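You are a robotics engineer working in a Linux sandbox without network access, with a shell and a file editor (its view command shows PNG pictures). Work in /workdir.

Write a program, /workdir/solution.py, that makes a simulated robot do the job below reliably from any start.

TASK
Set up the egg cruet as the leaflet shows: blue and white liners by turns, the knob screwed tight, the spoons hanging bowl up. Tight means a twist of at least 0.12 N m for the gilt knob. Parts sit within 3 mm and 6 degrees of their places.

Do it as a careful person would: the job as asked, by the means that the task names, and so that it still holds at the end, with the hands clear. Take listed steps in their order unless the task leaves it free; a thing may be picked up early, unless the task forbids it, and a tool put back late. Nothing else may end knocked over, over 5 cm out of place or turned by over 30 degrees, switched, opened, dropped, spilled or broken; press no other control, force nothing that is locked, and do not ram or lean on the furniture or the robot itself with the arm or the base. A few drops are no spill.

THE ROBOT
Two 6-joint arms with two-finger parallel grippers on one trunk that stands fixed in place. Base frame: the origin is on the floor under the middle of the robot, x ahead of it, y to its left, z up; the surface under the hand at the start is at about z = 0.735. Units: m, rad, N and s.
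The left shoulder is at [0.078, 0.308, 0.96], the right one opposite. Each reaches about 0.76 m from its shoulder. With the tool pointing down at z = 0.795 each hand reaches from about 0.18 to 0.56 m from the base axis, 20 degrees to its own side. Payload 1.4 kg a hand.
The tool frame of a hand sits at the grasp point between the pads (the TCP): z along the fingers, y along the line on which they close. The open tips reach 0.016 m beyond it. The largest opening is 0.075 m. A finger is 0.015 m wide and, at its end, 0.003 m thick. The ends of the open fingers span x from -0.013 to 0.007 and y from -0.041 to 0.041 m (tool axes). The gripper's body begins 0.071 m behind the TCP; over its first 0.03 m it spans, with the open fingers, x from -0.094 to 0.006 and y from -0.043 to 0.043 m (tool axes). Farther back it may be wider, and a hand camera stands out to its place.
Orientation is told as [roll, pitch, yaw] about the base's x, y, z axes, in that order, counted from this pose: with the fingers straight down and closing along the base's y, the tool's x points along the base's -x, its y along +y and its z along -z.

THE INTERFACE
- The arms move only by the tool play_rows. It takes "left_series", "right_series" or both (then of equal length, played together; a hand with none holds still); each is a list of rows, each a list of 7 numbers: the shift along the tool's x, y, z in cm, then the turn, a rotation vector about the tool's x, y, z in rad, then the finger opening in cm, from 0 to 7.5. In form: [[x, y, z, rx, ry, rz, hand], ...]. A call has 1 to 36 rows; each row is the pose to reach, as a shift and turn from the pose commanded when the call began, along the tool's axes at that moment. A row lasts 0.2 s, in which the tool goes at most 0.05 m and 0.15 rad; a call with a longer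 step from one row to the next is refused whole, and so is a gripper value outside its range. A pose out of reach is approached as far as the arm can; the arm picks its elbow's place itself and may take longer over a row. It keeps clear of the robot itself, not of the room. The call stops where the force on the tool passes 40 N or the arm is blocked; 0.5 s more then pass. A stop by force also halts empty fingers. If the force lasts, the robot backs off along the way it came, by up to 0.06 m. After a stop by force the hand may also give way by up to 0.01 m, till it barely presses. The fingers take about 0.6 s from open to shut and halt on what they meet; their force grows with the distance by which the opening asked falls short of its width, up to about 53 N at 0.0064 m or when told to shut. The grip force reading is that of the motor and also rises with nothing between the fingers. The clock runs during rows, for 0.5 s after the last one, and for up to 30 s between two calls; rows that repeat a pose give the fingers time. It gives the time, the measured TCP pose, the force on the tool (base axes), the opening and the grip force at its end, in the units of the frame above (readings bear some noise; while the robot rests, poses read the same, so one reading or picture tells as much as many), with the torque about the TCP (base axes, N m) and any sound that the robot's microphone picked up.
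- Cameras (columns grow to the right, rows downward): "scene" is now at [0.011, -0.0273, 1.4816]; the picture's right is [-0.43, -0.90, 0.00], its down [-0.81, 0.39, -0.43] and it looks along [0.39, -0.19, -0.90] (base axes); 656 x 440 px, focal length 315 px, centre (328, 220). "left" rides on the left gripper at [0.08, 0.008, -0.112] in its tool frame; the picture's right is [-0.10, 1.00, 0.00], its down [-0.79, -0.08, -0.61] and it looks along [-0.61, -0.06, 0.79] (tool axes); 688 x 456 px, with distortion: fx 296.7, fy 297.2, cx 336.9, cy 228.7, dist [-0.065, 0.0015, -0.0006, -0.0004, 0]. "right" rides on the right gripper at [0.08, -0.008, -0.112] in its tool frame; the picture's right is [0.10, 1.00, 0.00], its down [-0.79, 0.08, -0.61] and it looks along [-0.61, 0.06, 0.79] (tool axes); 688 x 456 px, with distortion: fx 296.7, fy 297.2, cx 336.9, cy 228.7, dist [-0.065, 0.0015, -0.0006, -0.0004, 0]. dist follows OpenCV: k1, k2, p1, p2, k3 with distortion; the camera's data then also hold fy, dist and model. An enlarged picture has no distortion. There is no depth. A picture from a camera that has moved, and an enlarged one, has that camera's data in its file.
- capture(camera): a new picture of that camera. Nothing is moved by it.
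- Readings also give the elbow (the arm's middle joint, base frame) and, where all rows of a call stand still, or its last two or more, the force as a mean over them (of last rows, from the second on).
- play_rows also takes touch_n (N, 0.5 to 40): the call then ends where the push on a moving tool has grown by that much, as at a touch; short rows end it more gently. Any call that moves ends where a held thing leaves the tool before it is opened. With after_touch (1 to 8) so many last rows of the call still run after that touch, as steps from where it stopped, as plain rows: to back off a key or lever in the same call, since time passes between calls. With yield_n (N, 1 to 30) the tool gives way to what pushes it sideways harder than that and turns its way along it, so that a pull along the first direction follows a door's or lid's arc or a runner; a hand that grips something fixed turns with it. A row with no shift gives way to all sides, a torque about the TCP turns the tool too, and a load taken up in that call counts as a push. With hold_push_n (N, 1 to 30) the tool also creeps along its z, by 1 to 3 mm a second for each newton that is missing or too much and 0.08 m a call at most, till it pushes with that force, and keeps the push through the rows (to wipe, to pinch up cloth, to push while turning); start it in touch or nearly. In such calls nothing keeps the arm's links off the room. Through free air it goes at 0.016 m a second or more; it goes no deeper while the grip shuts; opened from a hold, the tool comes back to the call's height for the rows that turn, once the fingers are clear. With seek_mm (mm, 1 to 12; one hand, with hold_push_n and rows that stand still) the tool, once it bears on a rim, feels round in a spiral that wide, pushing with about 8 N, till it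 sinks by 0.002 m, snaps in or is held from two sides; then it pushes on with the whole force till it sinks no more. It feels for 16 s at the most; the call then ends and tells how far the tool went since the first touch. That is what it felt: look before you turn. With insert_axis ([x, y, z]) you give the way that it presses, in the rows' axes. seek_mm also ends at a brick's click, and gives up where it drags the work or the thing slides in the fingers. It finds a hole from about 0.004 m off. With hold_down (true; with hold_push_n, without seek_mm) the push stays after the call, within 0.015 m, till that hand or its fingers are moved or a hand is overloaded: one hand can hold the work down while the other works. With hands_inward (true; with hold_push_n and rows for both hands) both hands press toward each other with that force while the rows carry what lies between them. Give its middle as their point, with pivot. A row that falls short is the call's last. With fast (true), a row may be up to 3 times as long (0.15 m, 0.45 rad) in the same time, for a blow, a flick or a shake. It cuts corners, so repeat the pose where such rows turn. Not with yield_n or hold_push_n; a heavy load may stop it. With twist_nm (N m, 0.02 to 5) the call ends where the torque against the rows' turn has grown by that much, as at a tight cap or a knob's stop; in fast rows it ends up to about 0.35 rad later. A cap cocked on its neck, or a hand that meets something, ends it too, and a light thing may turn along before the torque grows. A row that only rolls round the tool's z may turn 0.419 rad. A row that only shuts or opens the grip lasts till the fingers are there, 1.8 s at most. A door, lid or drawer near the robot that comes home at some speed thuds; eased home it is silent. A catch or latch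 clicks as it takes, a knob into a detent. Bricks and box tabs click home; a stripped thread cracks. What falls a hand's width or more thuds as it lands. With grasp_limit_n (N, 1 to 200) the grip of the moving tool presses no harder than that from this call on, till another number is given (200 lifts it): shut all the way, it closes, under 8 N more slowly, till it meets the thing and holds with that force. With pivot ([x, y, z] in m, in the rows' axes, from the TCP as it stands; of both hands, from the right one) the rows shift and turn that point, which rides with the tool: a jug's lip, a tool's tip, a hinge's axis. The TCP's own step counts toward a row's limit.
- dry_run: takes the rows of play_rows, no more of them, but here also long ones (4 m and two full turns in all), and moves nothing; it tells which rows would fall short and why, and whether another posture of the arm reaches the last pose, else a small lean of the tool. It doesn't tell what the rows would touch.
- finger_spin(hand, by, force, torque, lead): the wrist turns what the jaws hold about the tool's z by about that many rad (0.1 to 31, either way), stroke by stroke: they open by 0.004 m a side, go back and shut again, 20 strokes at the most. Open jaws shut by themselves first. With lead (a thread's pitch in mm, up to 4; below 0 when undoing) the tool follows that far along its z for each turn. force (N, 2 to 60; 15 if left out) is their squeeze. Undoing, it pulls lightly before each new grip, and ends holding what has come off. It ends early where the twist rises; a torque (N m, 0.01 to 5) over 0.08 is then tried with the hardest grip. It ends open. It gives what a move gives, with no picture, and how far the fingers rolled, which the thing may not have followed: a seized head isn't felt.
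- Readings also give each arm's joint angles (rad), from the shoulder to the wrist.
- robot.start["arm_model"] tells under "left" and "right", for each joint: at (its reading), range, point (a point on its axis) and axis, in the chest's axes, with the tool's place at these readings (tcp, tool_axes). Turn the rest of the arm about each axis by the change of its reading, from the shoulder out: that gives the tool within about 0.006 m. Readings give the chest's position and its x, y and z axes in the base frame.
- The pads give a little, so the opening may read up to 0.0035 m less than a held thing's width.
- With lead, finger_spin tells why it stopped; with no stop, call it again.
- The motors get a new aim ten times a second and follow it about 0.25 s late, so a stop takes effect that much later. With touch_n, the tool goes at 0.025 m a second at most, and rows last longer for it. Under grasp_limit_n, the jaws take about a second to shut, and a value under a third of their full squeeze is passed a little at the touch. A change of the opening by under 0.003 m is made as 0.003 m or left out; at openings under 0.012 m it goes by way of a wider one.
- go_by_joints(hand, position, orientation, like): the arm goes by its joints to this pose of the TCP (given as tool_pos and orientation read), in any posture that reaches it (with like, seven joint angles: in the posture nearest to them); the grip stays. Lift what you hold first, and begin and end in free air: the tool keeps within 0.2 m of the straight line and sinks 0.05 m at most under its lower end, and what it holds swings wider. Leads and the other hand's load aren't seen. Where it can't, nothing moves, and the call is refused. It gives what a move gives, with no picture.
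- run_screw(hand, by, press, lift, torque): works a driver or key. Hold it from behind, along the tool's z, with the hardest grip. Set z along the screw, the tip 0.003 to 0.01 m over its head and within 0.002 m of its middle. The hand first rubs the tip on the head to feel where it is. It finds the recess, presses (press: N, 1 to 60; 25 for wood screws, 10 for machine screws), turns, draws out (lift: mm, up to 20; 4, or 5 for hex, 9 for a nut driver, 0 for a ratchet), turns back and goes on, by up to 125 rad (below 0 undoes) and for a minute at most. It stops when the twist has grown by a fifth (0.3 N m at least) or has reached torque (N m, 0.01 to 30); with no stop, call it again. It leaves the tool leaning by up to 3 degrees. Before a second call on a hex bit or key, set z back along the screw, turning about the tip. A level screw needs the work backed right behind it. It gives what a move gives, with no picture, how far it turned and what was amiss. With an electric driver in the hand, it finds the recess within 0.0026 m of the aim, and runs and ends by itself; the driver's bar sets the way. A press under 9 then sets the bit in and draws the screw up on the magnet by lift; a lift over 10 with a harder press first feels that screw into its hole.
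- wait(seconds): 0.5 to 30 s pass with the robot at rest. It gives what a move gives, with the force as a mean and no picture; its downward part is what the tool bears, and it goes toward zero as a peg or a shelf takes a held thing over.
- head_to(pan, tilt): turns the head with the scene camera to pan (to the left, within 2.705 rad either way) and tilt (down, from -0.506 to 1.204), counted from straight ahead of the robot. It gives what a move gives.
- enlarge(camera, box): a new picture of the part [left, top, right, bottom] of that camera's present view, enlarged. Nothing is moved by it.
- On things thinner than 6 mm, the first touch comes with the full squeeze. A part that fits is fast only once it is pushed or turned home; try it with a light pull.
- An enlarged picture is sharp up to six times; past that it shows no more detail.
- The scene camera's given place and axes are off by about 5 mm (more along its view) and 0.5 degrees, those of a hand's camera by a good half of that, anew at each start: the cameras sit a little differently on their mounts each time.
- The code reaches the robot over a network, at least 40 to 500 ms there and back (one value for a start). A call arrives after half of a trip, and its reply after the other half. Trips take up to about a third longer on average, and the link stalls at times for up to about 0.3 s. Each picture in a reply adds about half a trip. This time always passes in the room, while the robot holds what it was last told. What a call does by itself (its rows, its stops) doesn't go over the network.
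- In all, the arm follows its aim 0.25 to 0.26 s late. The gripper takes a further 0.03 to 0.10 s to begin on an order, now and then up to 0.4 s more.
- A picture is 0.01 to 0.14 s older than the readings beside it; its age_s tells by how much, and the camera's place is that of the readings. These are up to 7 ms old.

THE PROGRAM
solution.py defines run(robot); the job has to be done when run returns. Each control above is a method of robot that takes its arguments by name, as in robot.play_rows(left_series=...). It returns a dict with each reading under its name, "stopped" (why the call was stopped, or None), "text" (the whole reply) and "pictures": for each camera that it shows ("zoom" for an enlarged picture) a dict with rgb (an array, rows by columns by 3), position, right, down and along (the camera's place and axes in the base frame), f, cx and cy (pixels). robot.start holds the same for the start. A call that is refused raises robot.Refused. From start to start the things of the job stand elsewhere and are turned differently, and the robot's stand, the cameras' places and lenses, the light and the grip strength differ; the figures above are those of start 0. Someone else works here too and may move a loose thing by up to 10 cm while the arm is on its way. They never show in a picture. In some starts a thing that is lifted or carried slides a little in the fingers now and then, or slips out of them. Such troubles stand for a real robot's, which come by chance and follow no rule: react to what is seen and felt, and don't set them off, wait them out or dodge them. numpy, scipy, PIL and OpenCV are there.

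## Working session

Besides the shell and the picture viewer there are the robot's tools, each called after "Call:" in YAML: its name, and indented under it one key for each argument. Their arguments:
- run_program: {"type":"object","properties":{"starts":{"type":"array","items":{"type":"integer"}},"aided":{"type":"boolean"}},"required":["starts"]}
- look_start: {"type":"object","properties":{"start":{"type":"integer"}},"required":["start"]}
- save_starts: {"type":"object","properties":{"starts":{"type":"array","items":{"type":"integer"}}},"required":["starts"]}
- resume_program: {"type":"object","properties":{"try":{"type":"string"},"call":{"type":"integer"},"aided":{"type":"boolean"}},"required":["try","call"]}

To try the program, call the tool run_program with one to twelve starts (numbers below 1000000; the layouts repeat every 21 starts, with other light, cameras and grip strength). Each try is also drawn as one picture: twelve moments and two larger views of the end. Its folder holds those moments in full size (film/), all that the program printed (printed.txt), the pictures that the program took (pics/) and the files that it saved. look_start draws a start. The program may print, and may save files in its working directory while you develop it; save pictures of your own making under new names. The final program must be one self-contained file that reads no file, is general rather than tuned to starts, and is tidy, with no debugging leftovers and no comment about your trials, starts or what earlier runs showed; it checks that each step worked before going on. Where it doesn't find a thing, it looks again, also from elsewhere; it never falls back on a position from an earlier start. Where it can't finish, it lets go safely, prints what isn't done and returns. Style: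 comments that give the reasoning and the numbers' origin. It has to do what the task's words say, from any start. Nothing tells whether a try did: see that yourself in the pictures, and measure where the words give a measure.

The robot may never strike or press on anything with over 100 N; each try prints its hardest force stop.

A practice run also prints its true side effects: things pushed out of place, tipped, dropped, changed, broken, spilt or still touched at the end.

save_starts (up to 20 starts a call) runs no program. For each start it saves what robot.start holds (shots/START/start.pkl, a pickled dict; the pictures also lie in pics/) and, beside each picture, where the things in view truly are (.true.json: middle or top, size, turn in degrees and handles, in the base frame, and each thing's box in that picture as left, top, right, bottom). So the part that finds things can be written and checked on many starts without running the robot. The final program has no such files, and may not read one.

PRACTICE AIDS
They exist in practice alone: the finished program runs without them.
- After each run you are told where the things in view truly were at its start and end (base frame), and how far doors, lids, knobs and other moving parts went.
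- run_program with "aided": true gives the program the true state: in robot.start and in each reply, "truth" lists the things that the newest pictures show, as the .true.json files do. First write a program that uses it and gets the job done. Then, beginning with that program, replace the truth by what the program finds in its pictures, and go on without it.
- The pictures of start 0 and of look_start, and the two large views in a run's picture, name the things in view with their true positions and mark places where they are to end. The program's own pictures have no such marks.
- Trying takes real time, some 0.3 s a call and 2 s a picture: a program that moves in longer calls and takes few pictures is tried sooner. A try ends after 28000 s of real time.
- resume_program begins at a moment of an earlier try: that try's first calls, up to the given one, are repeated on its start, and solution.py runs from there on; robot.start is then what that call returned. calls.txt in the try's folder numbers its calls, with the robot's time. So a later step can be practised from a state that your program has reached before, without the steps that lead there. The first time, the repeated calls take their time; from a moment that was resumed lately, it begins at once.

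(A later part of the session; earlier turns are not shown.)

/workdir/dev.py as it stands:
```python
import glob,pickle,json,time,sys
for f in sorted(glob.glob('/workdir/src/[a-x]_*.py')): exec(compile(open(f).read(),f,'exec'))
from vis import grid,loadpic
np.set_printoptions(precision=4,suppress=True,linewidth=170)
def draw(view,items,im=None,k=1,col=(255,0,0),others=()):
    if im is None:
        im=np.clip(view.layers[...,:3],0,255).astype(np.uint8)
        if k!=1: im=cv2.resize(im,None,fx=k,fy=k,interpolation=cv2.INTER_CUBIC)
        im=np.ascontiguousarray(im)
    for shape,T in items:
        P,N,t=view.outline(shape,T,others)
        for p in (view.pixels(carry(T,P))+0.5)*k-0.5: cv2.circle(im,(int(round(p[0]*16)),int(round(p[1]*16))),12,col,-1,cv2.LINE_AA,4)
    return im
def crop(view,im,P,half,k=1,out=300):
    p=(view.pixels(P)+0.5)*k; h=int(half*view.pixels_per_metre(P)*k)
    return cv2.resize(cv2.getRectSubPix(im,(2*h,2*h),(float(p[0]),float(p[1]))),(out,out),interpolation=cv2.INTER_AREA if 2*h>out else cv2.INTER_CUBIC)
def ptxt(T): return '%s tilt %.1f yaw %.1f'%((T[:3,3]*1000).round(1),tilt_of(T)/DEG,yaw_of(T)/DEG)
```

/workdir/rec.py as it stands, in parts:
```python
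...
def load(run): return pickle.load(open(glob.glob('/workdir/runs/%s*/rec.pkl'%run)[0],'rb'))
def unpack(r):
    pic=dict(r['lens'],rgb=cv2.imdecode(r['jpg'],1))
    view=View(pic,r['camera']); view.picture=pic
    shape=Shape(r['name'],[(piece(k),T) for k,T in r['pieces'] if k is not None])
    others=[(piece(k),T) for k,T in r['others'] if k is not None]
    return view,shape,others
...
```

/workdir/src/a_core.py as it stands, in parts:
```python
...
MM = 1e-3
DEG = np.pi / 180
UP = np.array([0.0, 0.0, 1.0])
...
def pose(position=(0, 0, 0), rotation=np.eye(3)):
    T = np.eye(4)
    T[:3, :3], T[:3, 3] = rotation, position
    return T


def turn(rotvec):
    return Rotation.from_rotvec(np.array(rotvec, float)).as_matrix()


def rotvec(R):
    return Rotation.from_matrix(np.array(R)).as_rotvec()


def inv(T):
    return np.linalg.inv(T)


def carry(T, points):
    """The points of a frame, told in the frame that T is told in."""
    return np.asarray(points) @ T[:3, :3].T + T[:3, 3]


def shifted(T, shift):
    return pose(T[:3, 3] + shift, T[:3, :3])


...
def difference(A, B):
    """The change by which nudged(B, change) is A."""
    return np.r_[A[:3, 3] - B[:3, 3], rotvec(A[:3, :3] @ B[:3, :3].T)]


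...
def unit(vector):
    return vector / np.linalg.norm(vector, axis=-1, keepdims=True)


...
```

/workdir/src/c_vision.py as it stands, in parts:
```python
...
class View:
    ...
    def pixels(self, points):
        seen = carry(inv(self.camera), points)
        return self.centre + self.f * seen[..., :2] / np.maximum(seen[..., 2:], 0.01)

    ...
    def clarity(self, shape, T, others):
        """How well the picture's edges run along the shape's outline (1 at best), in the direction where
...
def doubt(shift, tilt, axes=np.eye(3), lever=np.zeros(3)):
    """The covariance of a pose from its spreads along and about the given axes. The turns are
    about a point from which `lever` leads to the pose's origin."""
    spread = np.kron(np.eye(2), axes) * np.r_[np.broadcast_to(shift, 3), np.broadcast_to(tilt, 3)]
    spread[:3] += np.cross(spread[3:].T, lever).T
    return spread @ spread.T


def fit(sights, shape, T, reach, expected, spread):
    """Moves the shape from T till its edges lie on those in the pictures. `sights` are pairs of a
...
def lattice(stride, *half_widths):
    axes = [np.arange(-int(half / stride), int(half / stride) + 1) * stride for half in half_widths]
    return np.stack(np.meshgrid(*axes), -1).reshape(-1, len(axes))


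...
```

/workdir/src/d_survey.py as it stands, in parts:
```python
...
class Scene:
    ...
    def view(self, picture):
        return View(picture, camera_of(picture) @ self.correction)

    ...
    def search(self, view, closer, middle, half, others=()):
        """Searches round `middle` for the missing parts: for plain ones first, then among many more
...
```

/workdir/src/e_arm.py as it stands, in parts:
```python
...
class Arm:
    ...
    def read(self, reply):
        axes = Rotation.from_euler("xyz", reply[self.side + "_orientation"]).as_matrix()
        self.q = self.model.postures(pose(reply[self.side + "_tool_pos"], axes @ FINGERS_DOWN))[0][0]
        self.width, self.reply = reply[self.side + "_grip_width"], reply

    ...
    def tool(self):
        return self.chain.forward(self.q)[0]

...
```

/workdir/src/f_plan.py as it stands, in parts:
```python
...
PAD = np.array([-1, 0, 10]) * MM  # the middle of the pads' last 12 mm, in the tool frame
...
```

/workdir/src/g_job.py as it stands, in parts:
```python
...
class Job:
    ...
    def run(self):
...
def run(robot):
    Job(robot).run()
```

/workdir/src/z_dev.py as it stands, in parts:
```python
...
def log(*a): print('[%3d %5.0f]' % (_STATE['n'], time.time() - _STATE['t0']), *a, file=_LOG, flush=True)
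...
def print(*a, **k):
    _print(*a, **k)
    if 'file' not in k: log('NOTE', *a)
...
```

```bash
cd /workdir && grep -n -E "TAKE|NOTE|SURVEY|ENTER|TEXT" runs/029_start11/log.txt | cut -c1-260 | head -70
```

```text
5:[ 52   252] SURVEY missing {} new knob[ 487.8 -414.   750.2] t84.0 y-28; ring[ 614.1 -340.4  744.2] t7.2 y49
7:[ 56   259] SURVEY missing {} new 
19:[ 69   291] SURVEY missing {} new 
21:[ 73   300] SURVEY missing {} new 
33:[ 86   328] SURVEY missing {} new 
35:[ 90   335] SURVEY missing {} new 
36:[ 90   336] TAKE cup left cost 0.12 [295.2 256.9 744.3] t0.3 y-0 turn -15 pitch 0 -> [351.7 -56.4 760. ] t0.0 y0 seat
61:[106   365] ENTER cup ok [-0.1  0.3  0.5] [   1.3   -0.7 -135.1] firm 0.62 play 0.0
64:[112   378] SURVEY missing {} new 
65:[112   379] TAKE cup left cost 0.11 [384.8 164.1 744.2] t0.2 y-0 turn -15 pitch 0 -> [419.1 -17.  760. ] t0.0 y0 seat
89:[127   405] ENTER cup ok [ 0.3 -0.1  1.1] [ 0.6  0.3 59.5] firm 0.79 play 0.0
92:[132   416] SURVEY missing {} new 
93:[132   416] TAKE cup right cost 0.17 [ 581.  -198.   742.8] t0.3 y0 turn 15 pitch 20 -> [ 352.1 -134.4  760. ] t0.0 y0 seat
117:[147   444] ENTER cup ok [ 1.1  0.2 -0.6] [ 0.5 -0.5 28.6] firm 0.65 play 0.0
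120:[152   453] SURVEY missing {} new 
121:[152   454] TAKE cup right cost 0.13 [334.6  74.8 743.2] t0.1 y-0 turn 15 pitch 10 -> [486.8 -55.7 760. ] t0.0 y0 seat
124:[154   461] NOTE Trying again: the cup is not where it was.
129:[163   479] SURVEY missing {} new cup[329.1   8.7 743.7] t0.1 y-0
130:[163   479] TAKE cup right cost 0.13 [ 292.1 -327.5  743.6] t0.1 y-0 turn -60 pitch 10 -> [486.8 -55.7 760. ] t0.0 y0 seat
156:[180   508] NOTE Trying again: the cup does not sit as it should.
161:[196   541] SURVEY missing {} new cup[446.4 -46.  746.1] t19.0 y90
162:[196   542] TAKE cup left cost 4.50 [446.4 -46.  746.1] t19.0 y90 turn -120 pitch 0 -> [319.4 125.  744. ] t0.0 y0 RELAY
170:[202   558] NOTE put down
180:[226   617] SURVEY missing {} new cup[162.2 132.7 762. ] t75.7 y0
181:[226   617] TAKE inspect left cost 0 x turn 0 pitch 0
203:[232   633] NOTE Trying again: the cup is not where it seemed to be.
208:[255   680] SURVEY missing {} new cup[163.   41.5 760. ] t75.7 y0
209:[255   680] TAKE inspect left cost 0 x turn 0 pitch 0
231:[261   694] NOTE Trying again: the cup is not where it seemed to be.
236:[283   736] SURVEY missing {} new cup[163.3  -4.6 759.4] t75.7 y0
237:[283   736] TAKE inspect left cost 0 x turn 0 pitch 0
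239:[286   742]    TEXT play_rows ["right hand out of reach, approached as far as the arm can: row 3 (row 3: the arm would meet the robot's body; short by 0.009 m and 0.105 rad)"]
240:[286   742] NOTE Trying again: the right arm has not got as far as it should.
242:[288   743]    TEXT play_rows ["right hand out of reach, approached as far as the arm can: row 2 (row 2: the arm would meet the robot's body; short by 0.004 m and 0.0 rad)"]
247:[295   755] SURVEY missing {} new 
248:[295   755] TAKE inspect left cost 0 x turn 0 pitch 0
250:[298   762]    TEXT play_rows ["right hand out of reach, approached as far as the arm can: row 3 (row 3: the arm would meet the robot's body; short by 0.009 m and 0.105 rad)"]
251:[298   762] NOTE Trying again: the right arm has not got as far as it should.
256:[305   775] SURVEY missing {} new 
257:[305   775] TAKE inspect left cost 0 x turn 0 pitch 0
259:[308   783]    TEXT play_rows ["right hand out of reach, approached as far as the arm can: row 3 (row 3: the arm would meet the robot's body; short by 0.009 m and 0.122 rad)"]
260:[308   783] NOTE Trying again: the right arm has not got as far as it should.
265:[315   794] SURVEY missing {} new 
266:[315   794] TAKE inspect left cost 0 x turn 0 pitch 0
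268:[318   802]    TEXT play_rows ["right hand out of reach, approached as far as the arm can: row 3 (row 3: the arm would meet the robot's body; short by 0.009 m and 0.122 rad)"]
269:[318   802] NOTE Trying again: the right arm has not got as far as it should.
271:[320   804]    TEXT play_rows ["right hand out of reach, approached as far as the arm can: row 2 (row 2: the arm would meet the robot's body; short by 0.003 m and 0.0 rad)"]
273:[322   805]    TEXT play_rows ["right hand out of reach, approached as far as the arm can: row 2 (row 2: the arm would meet the robot's body; short by 0.007 m and 0.0 rad)"]
274:[322   805] NOTE Trying again: the right arm has not got as far as it should.
276:[324   807]    TEXT play_rows ["right hand out of reach, approached as far as the arm can: row 1 (row 1: the arm would meet the robot's body; short by 0.003 m and 0.0 rad)"]
278:[326   809]    TEXT play_rows ["right hand out of reach, approached as far as the arm can: row 3 (row 3: the arm would meet the robot's body; short by 0.004 m and 0.0 rad)"]
282:[329   815] NOTE Not finished: the right arm has not got as far as it should.
283:[329   815] NOTE Not in place: 3 x cup, 3 x blue liner, 3 x white liner, 1 x ring, 1 x knob, 6 x spoon
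284:[329   815] NOTE The knob is not screwed tight.
```

```bash
cd /workdir && free -m; cat /sys/fs/cgroup/memory.max /sys/fs/cgroup/memory.peak /sys/fs/cgroup/memory.events 2>/dev/null; dmesg 2>/dev/null | tail -3; cat emu.py; export OMP_NUM_THREADS=1 OPENBLAS_NUM_THREADS=1; python - <<'E'
import resource, subprocess
subprocess.run(['python', 'emu.py', '025_start1'])
print(resource.getrusage(resource.RUSAGE_CHILDREN).ru_maxrss / 1024, 'MB')
E
```

```text
               total        used        free      shared  buff/cache   available
Mem:            3984         389        3254          13         585        3594
Swap:              0           0           0
"""Head camera emulated from a run's pictures (all from one head pose); checks the first survey against the truth."""
from dev import *
import re
def runpics(run,a=0,b=999):
    out=[]
    for f in sorted(glob.glob('/workdir/runs/%s/pics/*.json'%run)):
        n,kind=f.split('/')[-1][:-5].split('_',1)
        if a<=int(n)<=b and kind in('zoom','scene'):
            d=json.load(open(f)); d['rgb']=cv2.imread(f[:-4]+'png')[...,::-1].copy(); d['n']=int(n); d['kind']=kind; out.append(d)
    return out
class Emu:
    def __init__(s,run,last=60):
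        P=runpics(run,1,last); s.lens=[p for p in P if p['kind']=='scene'][-1]
        s.tiles=sorted([p for p in P if p['kind']=='zoom' and np.allclose(p['position'],s.lens['position'],atol=2e-3) and np.allclose(p['along'],s.lens['along'],atol=5e-3)],key=lambda p:p['f']); s.count=0
    def head_to(s,**k): pass
    def capture(s,**k): return dict(pictures=dict(scene=s.lens))
    def enlarge(s,camera,box):
        s.count+=1; l,t,r,b=box; L=s.lens; k=656/(r-l); out=dict(L,f=L['f']*k,cx=(L['cx']-l)*k,cy=(L['cy']-t)*k); im=None
        for p in [L]+s.tiles:
            q=out['f']/p['f']; src=p['rgb'] if q>0.8 else cv2.GaussianBlur(p['rgb'],(0,0),0.4/q)
            M=np.array([[q,0,out['cx']-0.5-q*(p['cx']-0.5)],[0,q,out['cy']-0.5-q*(p['cy']-0.5)]])
            w=cv2.warpAffine(src,M,(656,440),flags=cv2.INTER_CUBIC,borderMode=cv2.BORDER_REPLICATE); m=cv2.warpAffine(np.ones(src.shape[:2],np.float32),M,(656,440))>0.99
            im=w if im is None else np.where(m[...,None],w,im)
        return dict(pictures=dict(zoom=dict(out,rgb=im)))
NAMES={'silver egg cup':CUP,'blue china liner':BLUE_LINER,'white china liner':WHITE_LINER,'spoon ring':RING}
def truth(S):
    S=int(S)%21; tr=[]
    try: tr=list(pickle.load(open(f'/workdir/runs/008_start{S}/log.pkl','rb'))[0]['truth'])
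    except Exception: pass
    for f in glob.glob(f'/workdir/shots/{S}/pics/*.true.json'):
        tr+=[t for t in json.load(open(f))['things'] if not any(np.allclose(t['centre'],u['centre'],atol=0.005) for u in tr)]
    return [(NAMES[t['name']],np.array(t['centre'])) for t in tr if t['name'] in NAMES]
def fixtures(run):
    import os
    e=Emu(run,int(open('/workdir/runs/%s/last'%run).read()) if os.path.exists('/workdir/runs/%s/last'%run) else 34); sc=Scene(e); f='/tmp/fx_%s.pkl'%run
    if os.path.exists(f):
        sc.correction,st,rk,lf=pickle.load(open(f,'rb')); sc.lens=e.lens; sc.stand,sc.rack=Thing(STAND,st),Thing(RACK,rk); sc.middle=st[:3,3]+MAT*UP
        sc.things+=[sc.stand,sc.rack]+[Thing(LEAFLET,T) for T in lf]+[Thing(SPOON,rk@p,sc.rack) for p in SLOT_PLACES]
    else:
        sc.find_fixtures(); pickle.dump((sc.correction,sc.stand.pose,sc.rack.pose,[t.pose for t in sc.things if t.shape is LEAFLET]),open(f,'wb'))
    return sc
def check(run):
    t0=time.time()
    try: sc=fixtures(run)
    except Trouble as t: return '%s %s'%(run,t)
    sc.survey(); off=pickle.load(open("/tmp/off.pkl","rb")).get(run,[0,0]); tr=[(sh,c+np.r_[off,0]) for sh,c in truth(run.split("start")[1])]; txt=""
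    for sh,c in tr:
        if not any(t.shape is sh and flat(t.middle-c)<0.015 for t in sc.things): txt+=' MISS %s %s;'%(sh.name,c)
    for t in sc.loose(*NAMES.values()):
        if not any(t.shape is sh and flat(t.middle-c)<0.015 for sh,c in tr): txt+=' FALSE %s %s;'%(t.shape.name,ptxt(t.pose))
    return '%s %.0fs %d pics knob %s%s'%(run,time.time()-t0,sc.robot.count,[(t.middle*1000).round() for t in sc.loose(KNOB)],txt)
if __name__=='__main__':
    from multiprocessing import Pool
    cv2.setNumThreads(1)
    runs=[d.split('/')[-1] for a in sys.argv[1:] for d in sorted(glob.glob('/workdir/runs/%s*'%a))]
    for l in Pool(2).imap(check,runs): print(l,flush=True)
025_start1 31s 28 pics knob [array([ 560., -314.,  744.])]
624.44921875 MB
```

```bash
cd /workdir && sed -n 130,204p runs/029_start11/log.txt | cut -c1-200
```

```text
[163   479] TAKE cup right cost 0.13 [ 292.1 -327.5  743.6] t0.1 y-0 turn -60 pitch 10 -> [486.8 -55.7 760. ] t0.0 y0 seat
[164   482]   travel r err [ 0.9  1.1 -0.7] [ 0.  -0.  -0.2] F [-0.6, 0.0, 2.1] w 59.7 
[165   483]   #100 cup 0.73 [-2.7  1.6  1.3] [ 0.3  0.4 -0. ]
[166   484]   sink r err [ 0.2 -1.   0.2] [0.1 0.1 0.2] F [0.2, -0.2, 0.8] w 59.7 
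[167   485]   sink r err [ 0.1 -0.2  0. ] [0.1 0.1 0.1] F [0.0, 1.1, 0.3] w 59.7 
[167   485] LEFT 0.0
[168   487]   jaws w 43.5 f 20.3 F [0.3, -0.2, 0.3]
[169   488]   rise r err [0.1 0.5 0.4] [ 0.   0.1 -0. ] F [-3.9, 0.3, -0.1] w 43.5 
[170   491]   travel r err [-1.4  0.7 -2.4] [0.3 0.  0.3] F [1.9, 1.1, -0.6] w 43.5 
[171   493]   #101 stand 0.78 [0.3 0.3 1.1] [0.4 0.6 0.1]
[171   493]   #102 cup 0.67 [ 3.8  0.1 -7.2] [ 1.   2.3 -0.2]
[171   493]   HELD [ 3.8  0.1 -7.2] [ 1.   2.3 -0.2] firm 0.45
[172   495]   sink r err [ 1.   0.4 -0.4] [-0.4  0.5 -0.4] F [1.8, 0.9, -0.1] w 43.5 
[173   496]   #103 stand 0.77 [0.7 0.2 1.5] [0.2 0.5 0.1]
[173   497]   #104 cup 0.63 [-0.  -0.   0.1] [ 0.1 -0.1 -0.1]
[173   497]   HELD [-0.  -0.   0.1] [ 0.1 -0.1 -0.1] firm 0.64
[174   498]   sink r err [ 0.5 -0.1  0.2] [ 0.  -0.4  0.1] F [8.1, 3.4, -0.7] w 43.5 
[175   499]   sink r err [-0.7 -0.2  2.5] [-0.2  0.   0.1] F [2.4, 2.1, -1.3] w 43.5 
[176   501]   sink r err [ 0.6  0.6 -0. ] [ 0.2 -0.1  0. ] F [-0.7, -0.9, -0.9] w 43.5 
[176   501]   LINED [ 0.6  0.8 16. ] [ 0.2 -0.1  0. ] target [0.6 0.3 1.1] [0.2 0.5 0.1]
[177   503]   sink r err [0.5 0.3 5.2] [ 0.3 -0.1  0. ] F [1.5, 0.9, 3.9] w 43.5 
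[177   503] LEFT 5.2
[178   505]   jaws w 57.5 f 0.0 F [-1.1, -0.8, -0.5]
[179   506]   rise r err [-1.4 -0.1 -2.3] [-0.2  0.5  0.2] F [-0.2, 0.2, -0.7] w 57.5 
[180   508]   #105 stand 0.71 [ 0.5 -0.   1.7] [0.3 0.7 0. ]
[180   508]   #106 cup 0.22 [-7.3 -7.4 -6.7] [  6.9 -10.9   1.3]
[180   508] NOTE Trying again: the cup does not sit as it should.
[181   509]   jaws w 71.6 f 0.1 F [4.0, 1.4, -0.6]
[182   510]   rise r err [0.3 0.9 1.3] [ 0.2 -0.2  0.1] F [-1.2, -0.9, -0.5] w 71.6 
[183   513]   travel r err [-0.7 -0.5 -0.8] [-0.2 -0.3  0. ] F [0.5, -1.3, 1.1] w 71.6 
[196   541]   stand [419.5 -95.  760. ] t0.0 y0
[196   541] SURVEY missing {} new cup[446.4 -46.  746.1] t19.0 y90
[196   542] TAKE cup left cost 4.50 [446.4 -46.  746.1] t19.0 y90 turn -120 pitch 0 -> [319.4 125.  744. ] t0.0 y0 RELAY
[197   546]   travel l err [ 0.1 -1.1  0.3] [ 0. -0. -0.] F [1.4, -1.3, 0.6] w 60.2 
[198   548]   #121 cup 0.49 [-16.4   7.3   0.1] [ 0.2  0.1 -0. ]
[199   549]   sink l err [ 0.9  1.3 -2.4] [-0.   0.1 -0. ] F [3.1, -1.5, -0.3] w 60.2 
[200   550]   sink l err [-0.2  0.7  1.7] [ 0.  -0.2  0. ] F [4.6, -2.9, 0.7] w 60.2 
[200   550] LEFT 1.7
[201   552]   jaws w 43.5 f 22.5 F [-0.7, -0.2, -0.1]
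[202   558]   rise l err [-1.1  1.9 -2.9] [0.6 0.2 0. ] F [-0.2, 0.2, -1.4] w 43.3 
[202   558] NOTE put down
[203   560]   travel l err [-0.1  1.5 -0.9] [-0.  -0.2  0.1] F [-0.6, -0.9, 0.7] w 43.3 
[204   561]   #122 cup 0.55 [ 20.  -19.   11.4] [-21.1 -20.1  -0.9]
[204   561]   HELD [ 20.  -19.   11.4] [-21.1 -20.1  -0.9] firm 0.20
[205   564]   sink l err [-2.1  0.4  6.9] [0.3 0.5 0.2] F [-2.3, 2.4, 3.0] w 43.2 
[205   564] LEFT 6.9
[206   565]   jaws w 57.1 f 0.1 F [-1.2, 1.0, 1.0]
[207   566]   rise l err [ 1.7  1.  -0.2] [0.1 0.1 0.2] F [-2.2, 0.9, 0.9] w 57.1 
[208   569]   travel l err [0.  0.8 1.1] [ 0.4 -0.1  0.2] F [1.2, 0.5, 1.7] w 57.1 
[226   617]   stand [419.5 -95.  760. ] t0.0 y0
[226   617] SURVEY missing {} new cup[162.2 132.7 762. ] t75.7 y0
[226   617] TAKE inspect left cost 0 x turn 0 pitch 0
[227   619]   travel l err [ 0.1  0.6 -0.8] [-0.  -0.   0.3] F [-0.9, -2.5, 2.8] w 75.0 
[229   623]   travel l err [-1.  -0.3 -1.1] [ 0.1  0.4 -0. ] F [-0.6, -1.0, 0.4] w 75.0 
[231   626]   travel l err [ 0.5  1.5 -0.4] [ 0.1 -0.4  0. ] F [1.7, 0.8, 2.3] w 75.0 
[232   630]   #145 cup 0.00 [0. 0. 0.] [0. 0. 0.]
[232   630]   #146 cup 0.23 [-11.7  -1.    2.9] [-0. -0. -0.]
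[232   630]   #147 cup 0.10 [-4.5 -1.9  0. ] [ 0. -0.  0.]
[232   630]   #148 cup 0.00 [0. 0. 0.] [0. 0. 0.]
[232   630]   #149 cup 0.24 [-2.   6.1  5.8] [-0.  0.  0.]
[232   631]   #150 cup 0.13 [-4.2  1.7  7. ] [ 0. -0. -0.]
[232   631]   #151 cup 0.00 [0. 0. 0.] [0. 0. 0.]
[232   631]   #152 cup 0.27 [  6.  -10.3  -1. ] [0. 0. 0.]
[232   631]   #153 cup 0.15 [-10.8   7.   -8.1] [-0. -0. -0.]
[232   632]   #154 cup 0.00 [0. 0. 0.] [0. 0. 0.]
[232   632]   #155 cup 0.24 [  5.9 -11.8  -0.7] [ 0.  0. -0.]
[232   632]   #156 cup 0.15 [-8.9  8.4 -4.6] [ 0. -0.  0.]
[232   632]   #157 cup 0.00 [0. 0. 0.] [0. 0. 0.]
[232   633]   #158 cup 0.21 [-11.1  -7.6   6.3] [0. 0. 0.]
[232   633]   #159 cup 0.14 [-10.2  -8.6   1.1] [-0. -0. -0.]
[232   633]   #160 cup 0.00 [0. 0. 0.] [0. 0. 0.]
[232   633]   #161 cup 0.17 [-5.6 -4.1  2.6] [-0. -0. -0.]
[232   633]   #162 cup 0.13 [-3.1 -1.4  1.4] [-0. -0. -0.]
[232   633] NOTE Trying again: the cup is not where it seemed to be.
[233   636]   jaws w 75.0 f 0.0 F [0.2, 0.2, 0.5]
```

```bash
cd /workdir && cat rec.py | head -40; python rec.py 029_start11 101+102 103+104 105+106 121 122
```

```text
import sys
from dev import *
def piece(key):
    if key is None: return None
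    name,i=key
    return (hand_shape(0) if name=='hand' else globals()[name]).pieces[i][0]
def load(run): return pickle.load(open(glob.glob('/workdir/runs/%s*/rec.pkl'%run)[0],'rb'))
def unpack(r):
    pic=dict(r['lens'],rgb=cv2.imdecode(r['jpg'],1))
    view=View(pic,r['camera']); view.picture=pic
    shape=Shape(r['name'],[(piece(k),T) for k,T in r['pieces'] if k is not None])
    others=[(piece(k),T) for k,T in r['others'] if k is not None]
    return view,shape,others
def show(r,guess=True,im=None,raw=False):
    view,shape,others=unpack(r)
    if im is None: im=view.picture['rgb'].copy()
    if raw: return im
    if guess: im=draw(view,[(shape,r['guesses'][len(r['guesses'])//2])],im,col=(0,160,255),others=others)
    return draw(view,[(shape,r['pose'])],im,others=others)
if __name__=='__main__':
    R=load(sys.argv[1]); ims=[]
    guess='-g' in sys.argv
    ids=[a for a in sys.argv[2:] if a[0]!='-']
    for k in ids:
        im=None
        for j in k.rstrip('r').split('+'): r=R[int(j)]; im=show(r,guess,im,k.endswith('r'))
        cv2.putText(im,'#%s %s %.2f'%(k,r['name'],r['score']),(5,22),0,0.7,(255,255,0),2)
        ims.append(cv2.resize(im,(688,456)))
    n=1 if len(ims)==1 else 2 if len(ims)<=4 else 3
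    while len(ims)%n: ims.append(np.zeros_like(ims[0]))
    im=np.vstack([np.hstack(ims[i:i+n]) for i in range(0,len(ims),n)])
    if n==3: im=cv2.resize(im,None,fx=0.75,fy=0.75,interpolation=cv2.INTER_AREA)
    cv2.imwrite('pics/r.png',im[...,::-1])
```

View /workdir/pics/r.png

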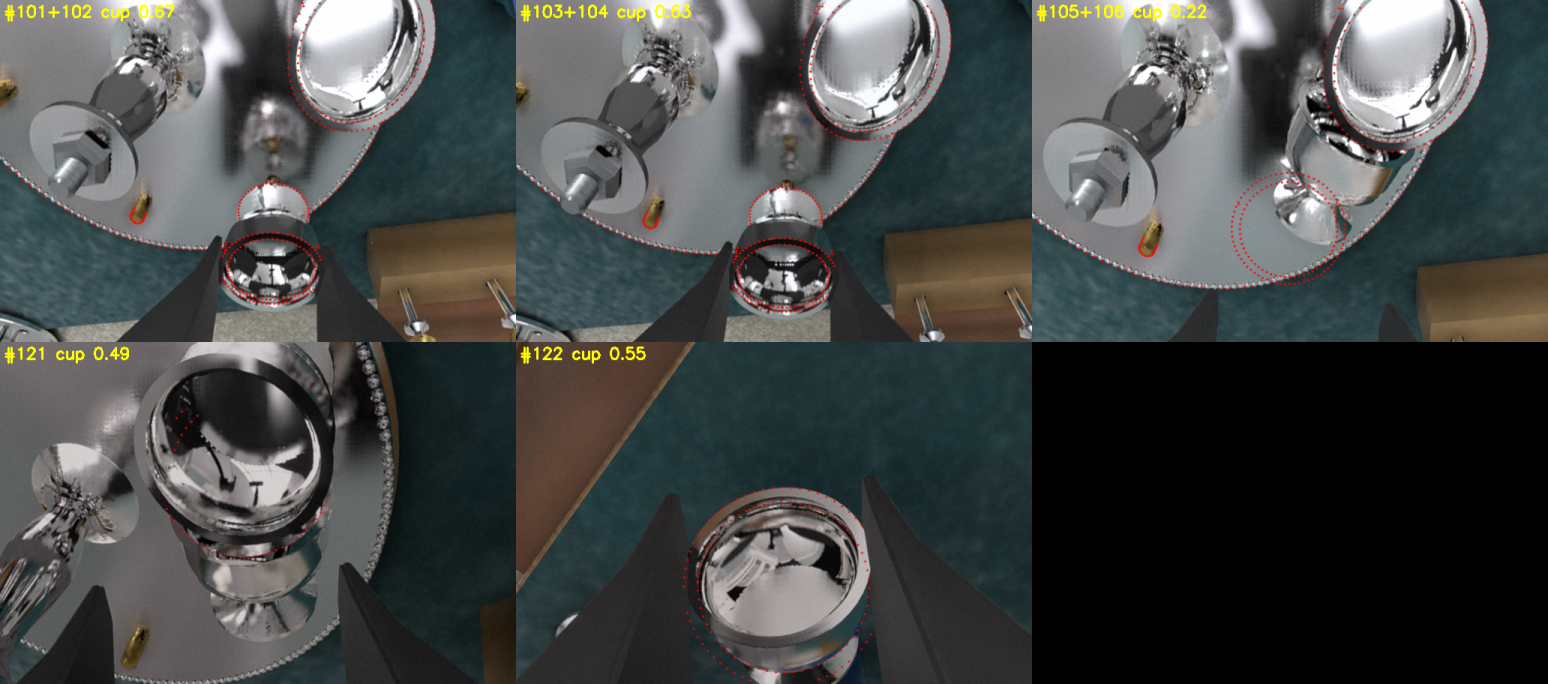

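```bash
cd /workdir && cat > t44.py <<'E'
from rec import *
R = load(sys.argv[1]); r = R[int(sys.argv[2])]; view, shape, others = unpack(r); T = r['guesses'][len(r['guesses']) // 2]
print(r['window'], len(r['guesses']))
res = []
ray = unit(T[:3, 3] - view.camera[:3, 3])
for G in r['guesses'][::2]:
    for dz in np.arange(-9, 10, 3):
        for dx in (-3, 0, 3):
            u = unit(ray * [1, 1, 0]); S = shifted(G, dz * MM * UP + dx * MM * u)
            m = fit([(view, others)], shape, S, 2 * MM, S, r['spread']); res.append((m.score, m.pose))
res.sort(key=lambda x: -x[0]); out = []
for s, P in res:
    if all(np.linalg.norm(difference(P, Q)[:3]) > 1.5 * MM for _, Q in out): out.append((s, P))
ims = []
for s, P in out[:6]:
    print('%.2f' % s, (difference(P, T)[:3] * 1000).round(1), (difference(P, T)[3:] / DEG).round(1), 'clar %.2f' % view.clarity(shape, P, others))
    im = draw(view, [(shape, P)], view.picture['rgb'].copy(), others=others); c = view.pixels(carry(T, shape.middle)).astype(int)
    im = im[max(c[1] - 110, 0):c[1] + 110, max(c[0] - 110, 0):c[0] + 110]; ims.append(cv2.resize(im, (440, 440)))
cv2.imwrite('pics/r.png', np.vstack([np.hstack(ims[:3]), np.hstack(ims[3:6])])[..., ::-1])
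E
python t44.py 029_start11 102
```

```text
[0.008, 0.008, 0.008] 13
0.66 [0.9 0.5 0.8] [ 0.4 -0.5 -0.1] clar 0.56
0.66 [ 2.2  0.3 -3.6] [ 0.9  1.3 -0.1] clar 0.57
0.59 [-0.7  0.8 -6.2] [1.6 6.2 0.1] clar 0.49
0.57 [-0.3  0.9 -9.7] [2.2 8.5 0.4] clar 0.44
0.57 [ 0.9  0.5 -0.7] [1.5 5.6 0.2] clar 0.41
0.56 [ 3.7  0.  -5.8] [ 0.3 -1.7 -0.2] clar 0.47
```

View /workdir/pics/r.png

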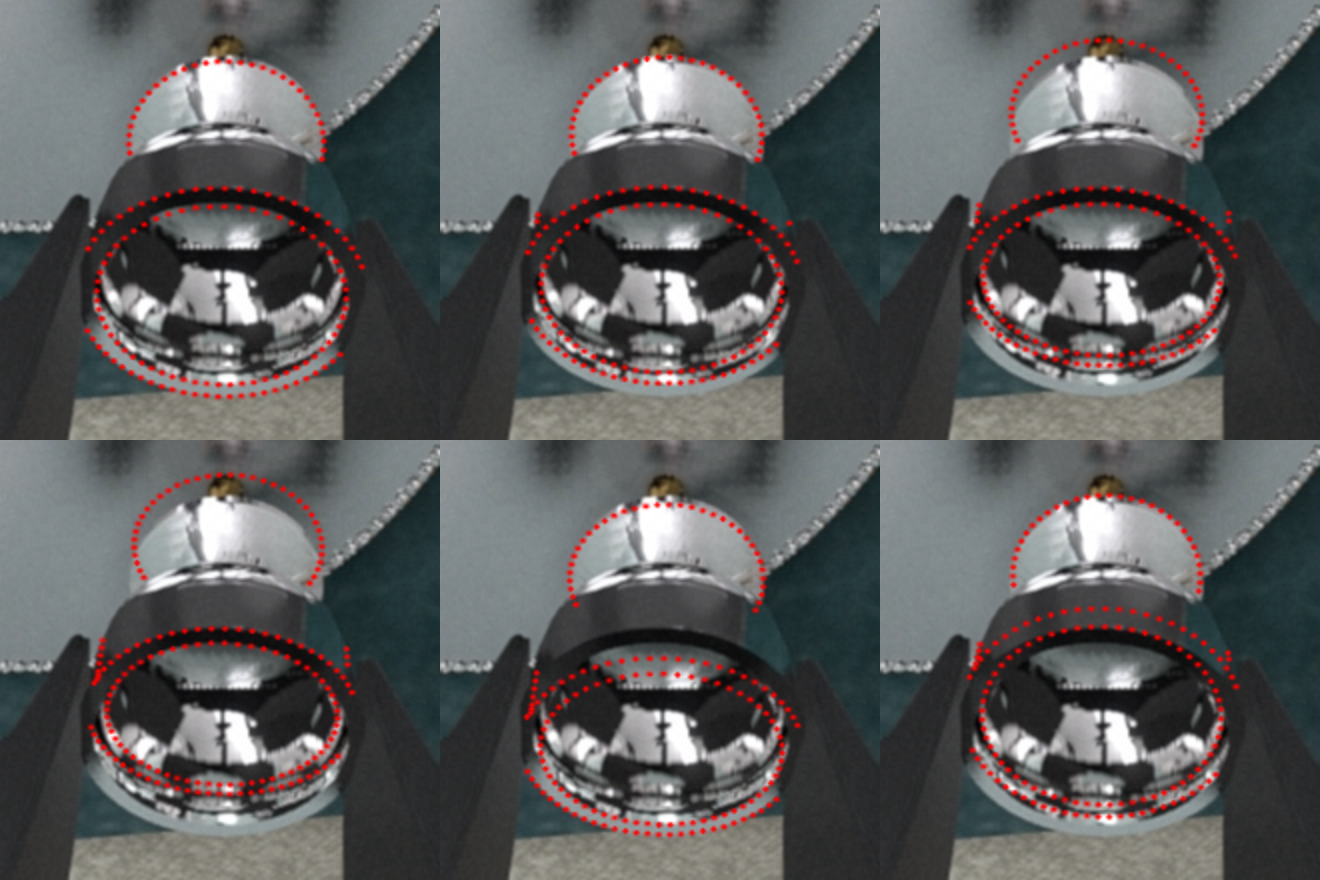

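```bash
cd /workdir && cat > t45.py <<'E'
import re, glob, sys, numpy as np
from collections import defaultdict
np.set_printoptions(precision=1, suppress=True, linewidth=170)
left = defaultdict(list); held = defaultdict(list)
for f in sorted(glob.glob('runs/*/log.txt')):
    if f[5:8] not in sys.argv[1:]: continue
    part = None; L = open(f).read().split('\n'); last = None
    for i, l in enumerate(L):
        m = re.search(r'TAKE (.*?) (left|right) cost.*pitch (\d+)', l)
        if m: part, first = m[1].split()[-1], True
        m = re.search(r'LEFT (\S+)', l)
        if m: last = float(m[1])
        m = re.search(r'#(\d+) \S.* (0\.\d\d)', l)
        if m: idn, sc = m[1], m[2]
        if 'ENTER' in l and ' ok ' in l: left[part].append(last)
        m = re.search(r'HELD \[(.*?)\] \[(.*?)\] firm (\S+)', l)
        if m:
            d = np.array(m[1].split(), float); a = np.array(m[2].split(), float)
            held[part].append(np.linalg.norm(d))
            if np.linalg.norm(d) > 3.5 and part in ('cup', 'liner', 'ring'): print(f[5:-8], part, '#' + idn, sc, 'firm', m[3], d, a)
for k, v in left.items(): print(k, len(v), 'LEFT', np.percentile(v, [0, 5, 50, 95, 100]), 'held', np.percentile(held[k], [50, 90, 99, 100]))
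E
python t45.py 025 026 029
```

```text
025_start5 liner #118 0.69 firm 0.49 [3.  0.6 2. ] [ 0.5 -3.   0.2]
029_start11 cup #102 0.67 firm 0.45 [ 3.8  0.1 -7.2] [ 1.   2.3 -0.2]
029_start11 cup #122 0.55 firm 0.20 [ 20.  -19.   11.4] [-21.1 -20.1  -0.9]
029_start13 cup #48 0.75 firm 0.76 [ 3.4 -1.6  2.2] [-2.2 -3.9 -0. ]
cup 84 LEFT [0.6 0.9 2.2 3.2 6.1] held [ 0.6  1.6  5.4 29.8]
liner 72 LEFT [-0.3  0.3  1.4  3.3  5.3] held [0.3 1.1 2.2 3.7]
ring 12 LEFT [-0.7 -0.2  2.5  6.2  6.5] held [0.3 1.5 2.5 2.6]
knob 12 LEFT [0.1 0.7 1.6 2.9 3.4] held [0.4 2.4 4.7 5.6]
spoon 71 LEFT [0.4 0.7 1.6 2.3 3.5] held [ 1.1  4.   7.7 11.2]
```

View /workdir/runs/029_start11/film.png

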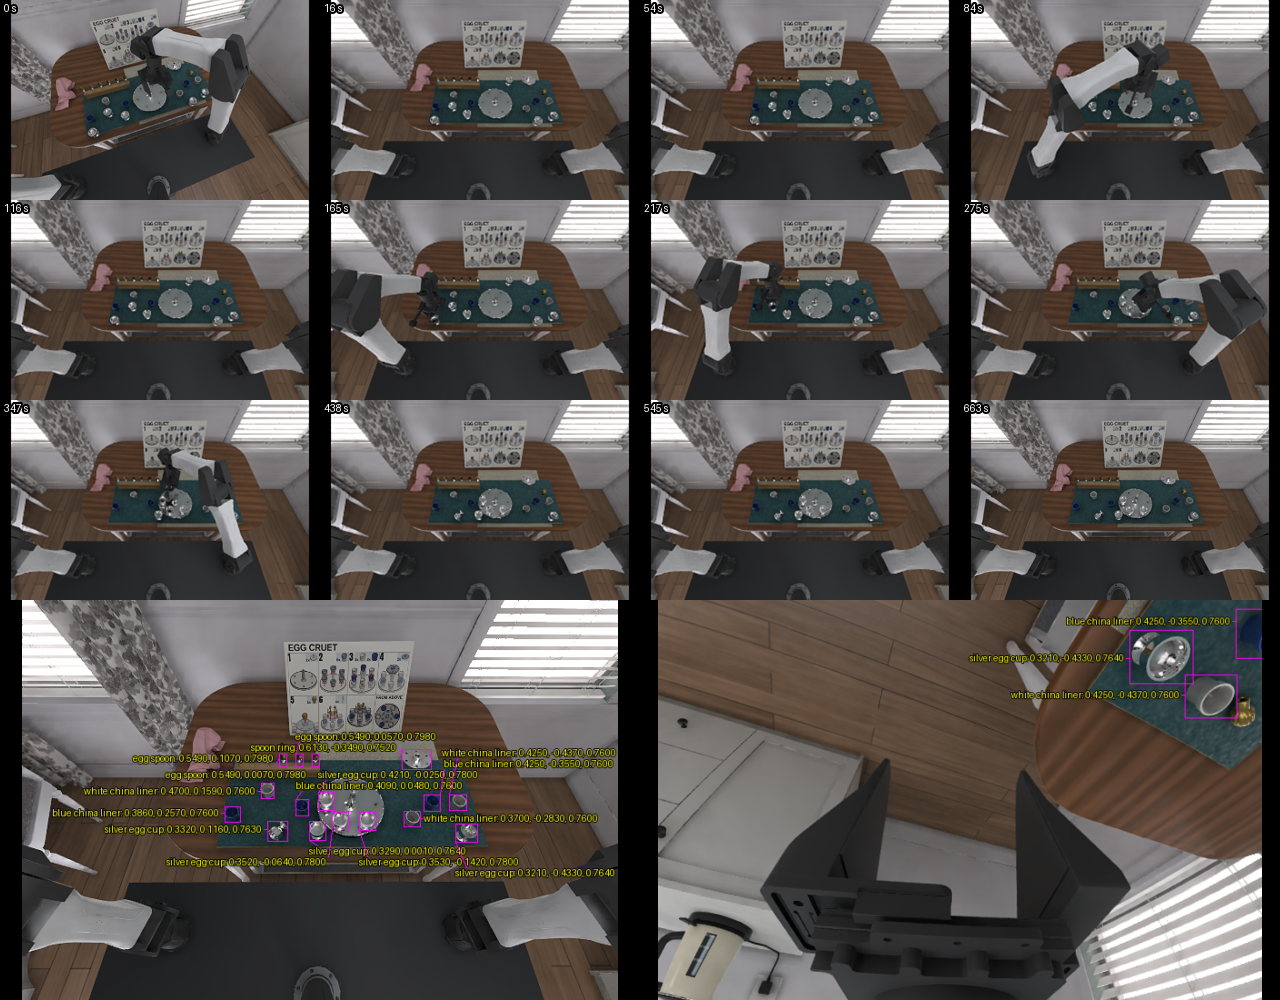

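```bash
cd /workdir && grep -l "left the tool" runs/*/log.txt; for r in 026_start6 029_start7; do grep -B7 -A8 "left the tool" runs/$r/log.txt | grep -v "#" | cut -c1-180; done; grep -h -E "Trying" runs/02[2-69]*/printed.txt | sort | uniq -c | sort -rn | head -20
```

```text
runs/023_start12/log.txt
runs/026_start6/log.txt
runs/027_start6/log.txt
runs/028_start2/log.txt
runs/029_start7/log.txt
[ 81   119] TAKE cup left cost 0.13 [286.2 202.9 743. ] t0.2 y-0 turn 15 pitch 0 -> [303.7 -10.5 758.6] t0.0 y0 seat
[ 82   121]   travel l err [-1.9 -0.2  0.9] [-0.3  0.2 -0. ] F [0.0, 0.3, 2.6] w 58.9 
[ 84   123]   sink l err [-0.5 -0.7 -0.8] [ 0.3  0.3 -0. ] F [-0.9, 0.4, 1.2] w 58.9 
[ 85   124]   sink l err [1.5 0.2 0.7] [ 0.1 -0.1 -0. ] F [0.0, -0.4, 0.0] w 58.9 
[ 85   124] LEFT 0.7
[ 86   125]   jaws w 42.9 f 20.9 F [-0.4, -0.1, -0.9]
[ 87   126]    TEXT play_rows ['stopped in row 6 (left hand): the held thing left the tool; the commanded pose is now the measured one']
[ 87   126] NOTE Trying again: the cup has slipped out of the fingers.
[ 88   126]   jaws w 29.0 f 0.2 F [-0.1, -0.5, 0.4]
[ 89   127]   rise l err [-0.2 -0.2  0.3] [ 0.1  0.  -0.1] F [0.5, -1.2, -1.2] w 29.0 
[ 90   128]   travel l err [-1.3 -1.4  1.2] [ 0.2  0.3 -0.3] F [-0.5, 0.5, 1.6] w 29.0 
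[ 95   134]   stand [371.3 -49.5 758.6] t0.0 y0
[ 95   134] SURVEY missing {} new cup[286.  201.5 742.8] t0.1 y-0
[ 95   136] TAKE cup left cost 0.13 [286.  201.5 742.8] t0.1 y-0 turn 15 pitch 0 -> [303.7 -10.5 758.6] t0.0 y0 seat
[ 96   138]   travel l err [ 0.3 -0.8 -1.2] [-0.  -0.   0.2] F [-0.1, 1.1, 1.9] w 58.9 
[125   403]   travel r err [-1.6  0.5  0.4] [ 0.2  0.2 -0. ] F [-1.4, -2.6, 1.9] w 57.8 
[127   406]   sink r err [ 1.5 -1.5  0. ] [-0.1 -0.  -0.1] F [-0.5, -1.0, 0.4] w 57.8 
[128   407]   sink r err [-1.  -0.4 -0.4] [-0.1 -0.   0. ] F [-0.5, 0.2, 0.2] w 57.8 
[128   407] LEFT -0.4
[129   408]   jaws w 43.2 f 22.9 F [-1.1, -0.4, 0.1]
[130   411]   rise r err [-1.8 -2.3 -3.3] [-0.4  0.2 -0.1] F [0.9, -0.6, -1.2] w 43.2 
[131   413]    TEXT play_rows ['stopped in row 4 (right hand): the held thing left the tool; the commanded pose is now the measured one']
[131   413] NOTE Trying again: the cup has slipped out of the fingers.
[132   413]   jaws w 13.9 f 0.0 F [-0.1, -0.2, 0.0]
[133   414]   rise r err [ 0.3 -0.3 -0.3] [-0.  -0.1  0. ] F [-2.4, -2.6, -1.1] w 13.9 
[134   418]   travel r err [-2.1  0.3  2.3] [-0.5  0.2 -0.4] F [1.6, -3.3, 2.5] w 13.9 
[140   429]   stand [ 415.9 -154.1  750. ] t0.0 y-0
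[140   429] SURVEY missing {} new cup[292.4  26.5 733.9] t0.0 y-0
[140   430] TAKE cup right cost 0.07 [292.4  26.5 733.9] t0.0 y-0 turn 60 pitch 10 -> [ 483.6 -115.4  750. ] t0.0 y-0 seat
[141   434]   travel r err [ 0.3  1.  -1.8] [ 0.2  0.  -0.2] F [0.0, 0.1, 1.2] w 58.8 
     37 Trying again: the knob is not where it was.
     19 Trying again: no hand can bring the spoon to its place.
     16 Trying again: no spoon is to be seen.
     13 Trying again: no hand can bring the cup to its place.
     11 Trying again: the knob can't be made out in the fingers.
     10 Trying again: the knob is not on its thread.
      9 Trying again: no knob is to be seen.
      7 Trying again: the spoon is not where it seemed to be.
      6 Trying again: the cup is not where it was.
      5 Trying again: the spoon does not sit as it should.
      5 Trying again: the spoon does not go onto its seat.
      5 Trying again: the right arm has not got as far as it should.
      5 Trying again: the knob does not lie as it seemed to.
      3 Trying again: the right hand can't make out the stand.
      3 Trying again: the knob does not sit as it should.
      2 Trying again: the stand is nowhere to be seen.
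      2 Trying again: the left hand has no clear way.
      2 Trying again: the knob has turned in the fingers.
      2 Trying again: the knob has slipped out of the fingers.
      2 Trying again: the fingers met something on their way down to the spoon.
```

```bash
cd /workdir && cat > t46.py <<'E'
from rec import *
from multiprocessing import Pool
def mount(way):
    A = np.array([[-0.10 * way, 1, 0], [-0.79, -0.08 * way, -0.61], [-0.61, -0.06 * way, 0.79]]).T
    return pose([0.08, 0.008 * way, -0.112], turn(rotvec(A)))
def one(run):
    out = []; R = load(run); L = open('runs/%s/log.txt' % run).read().split('\n'); first = False
    import re
    for l in L:
        m = re.search(r'TAKE (.*?) (left|right) cost', l)
        if m: first, way, name = True, 1 if m[2] == 'left' else -1, m[1]
        m = re.search(r'#(\d+) ', l)
        if m and first and name.split()[-1] in sys.argv[1].split(',') and int(m[1]) < len(R):
            r = R[int(m[1])]
            if r['name'] != name or r['tag'] != 'seat' or len(r['guesses']) != 13: continue
            first = False
            view, shape, others = unpack(r); T = r['guesses'][6]; tool = view.camera @ inv(mount(way)); axes, pad = tool[:3, :3], carry(tool, PAD)
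            tight = doubt([1.5 * MM, 0.7 * MM, 1.5 * MM], [0.02, 0.05, 0.03], axes, T[:3, 3] - pad)
            old = fit([(view, others)], shape, T, 2 * MM, T, tight)
            ms = [fit([(view, others)], shape, shifted(T, axes @ s), 1.2 * MM, T, tight) for s in lattice(1.5 * MM, 1.6 * MM, 0, 1.6 * MM)]
            new = max(ms + [old], key=lambda m: m.score)
            d = lambda m: (axes.T @ (m[:3, 3] - T[:3, 3]) * 1000).round(1)
            out.append((run, m[1], old.score, new.score, r['score'], d(old.pose), d(new.pose), d(r['pose'])))
    return out
if __name__ == '__main__':
    cv2.setNumThreads(1)
    runs = [d.split('/')[-2] for a in sys.argv[2:] for d in sorted(glob.glob('runs/%s*/rec.pkl' % a))]
    A = sum(Pool(2).map(one, runs), [])
    for a in A:
        if a[3] > a[2] + 0.04 or a[4] > a[3] + 0.03: print(a[0], a[1], 'old %.2f new %.2f slid %.2f' % a[2:5], *a[5:])
    print(len(A), 'rms old', np.sqrt(np.mean([a[5] ** 2 for a in A], 0)), 'new', np.sqrt(np.mean([a[6] ** 2 for a in A], 0)), 'mean', np.mean([a[6] for a in A], 0))
E
OMP_NUM_THREADS=1 python t46.py cup,liner 025 026 029
```

```text
025_start0 73 old 0.61 new 0.61 slid 0.66 [ 0.9  0.1 -0.9] [ 0.9  0.1 -0.9] [ 1.3 -0.2 -1.2]
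025_start1 85 old 0.65 new 0.70 slid 0.64 [ 1.5 -0.  -1.4] [ 1.4 -0.  -1.1] [ 1.6 -0.  -1.6]
025_start2 50 old 0.67 new 0.74 slid 0.66 [ 0.9  0.1 -0.5] [ 0.8  0.1 -0.1] [ 1.   0.1 -0.6]
025_start2 82 old 0.61 new 0.71 slid 0.70 [-0.6 -0.3  0.4] [-0.  -0.4 -1.7] [ 0.1 -0.4 -1.9]
025_start5 118 old 0.47 new 0.71 slid 0.69 [-2.3 -0.3  0.2] [-3.4 -0.2 -1.3] [-3.4 -0.2 -1.2]
026_start2 66 old 0.68 new 0.74 slid 0.71 [ 1.1  0.3 -0.7] [ 1.1  0.3 -0.3] [ 1.2  0.3 -0.8]
026_start6 51 old 0.60 new 0.67 slid 0.70 [-2.5 -0.1  2.5] [-1.1  0.  -1.6] [-0.7 -0.1 -2.5]
026_start6 59 old 0.66 new 0.73 slid 0.68 [-0.4 -0.   1.4] [-1.4  0.1 -0.3] [-1.4  0.1 -0.2]
026_start6 67 old 0.70 new 0.74 slid 0.70 [ 0.9  0.1 -0.6] [ 0.9  0.1 -0.4] [ 1.   0.1 -0.7]
026_start8 85 old 0.68 new 0.72 slid 0.67 [-0.1  0.  -0.9] [-0.1  0.  -0.9] [ 0.1  0.  -1.2]
029_start11 102 old 0.46 new 0.65 slid 0.67 [-0.3  0.7  1.1] [-0.9  0.7 -0.6] [-2.5  1.   7.7]
029_start13 80 old 0.64 new 0.64 slid 0.70 [ 0.1  0.  -0.4] [ 0.1  0.  -0.4] [-1.3  0.2  8.1]
029_start13 129 old 0.62 new 0.81 slid 0.82 [ 2.   0.2 -0.1] [ 1.6  0.1 -0.3] [ 1.6  0.1 -0.4]
029_start19 44 old 0.64 new 0.68 slid 0.78 [ 0.1  0.3 -0.8] [0.6 0.2 0.3] [0.8 0.1 0. ]
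029_start19 52 old 0.64 new 0.69 slid 0.63 [ 1.2  0.  -0.8] [ 1.1  0.  -0.5] [ 1.3  0.1 -1. ]
029_start7 76 old 0.66 new 0.69 slid 0.72 [ 0.4  0.1 -0.6] [-0.3  0.1 -0.3] [-2.1  0.3  7.2]
029_start7 92 old 0.61 new 0.80 slid 0.76 [-2.4  0.5  2.1] [-0.7  0.4 -1.4] [-0.6  0.4 -1.5]
157 rms old [0.9747 0.211  0.7098] new [0.9532 0.214  0.6666] mean [ 0.2841  0.0172 -0.3975]
```

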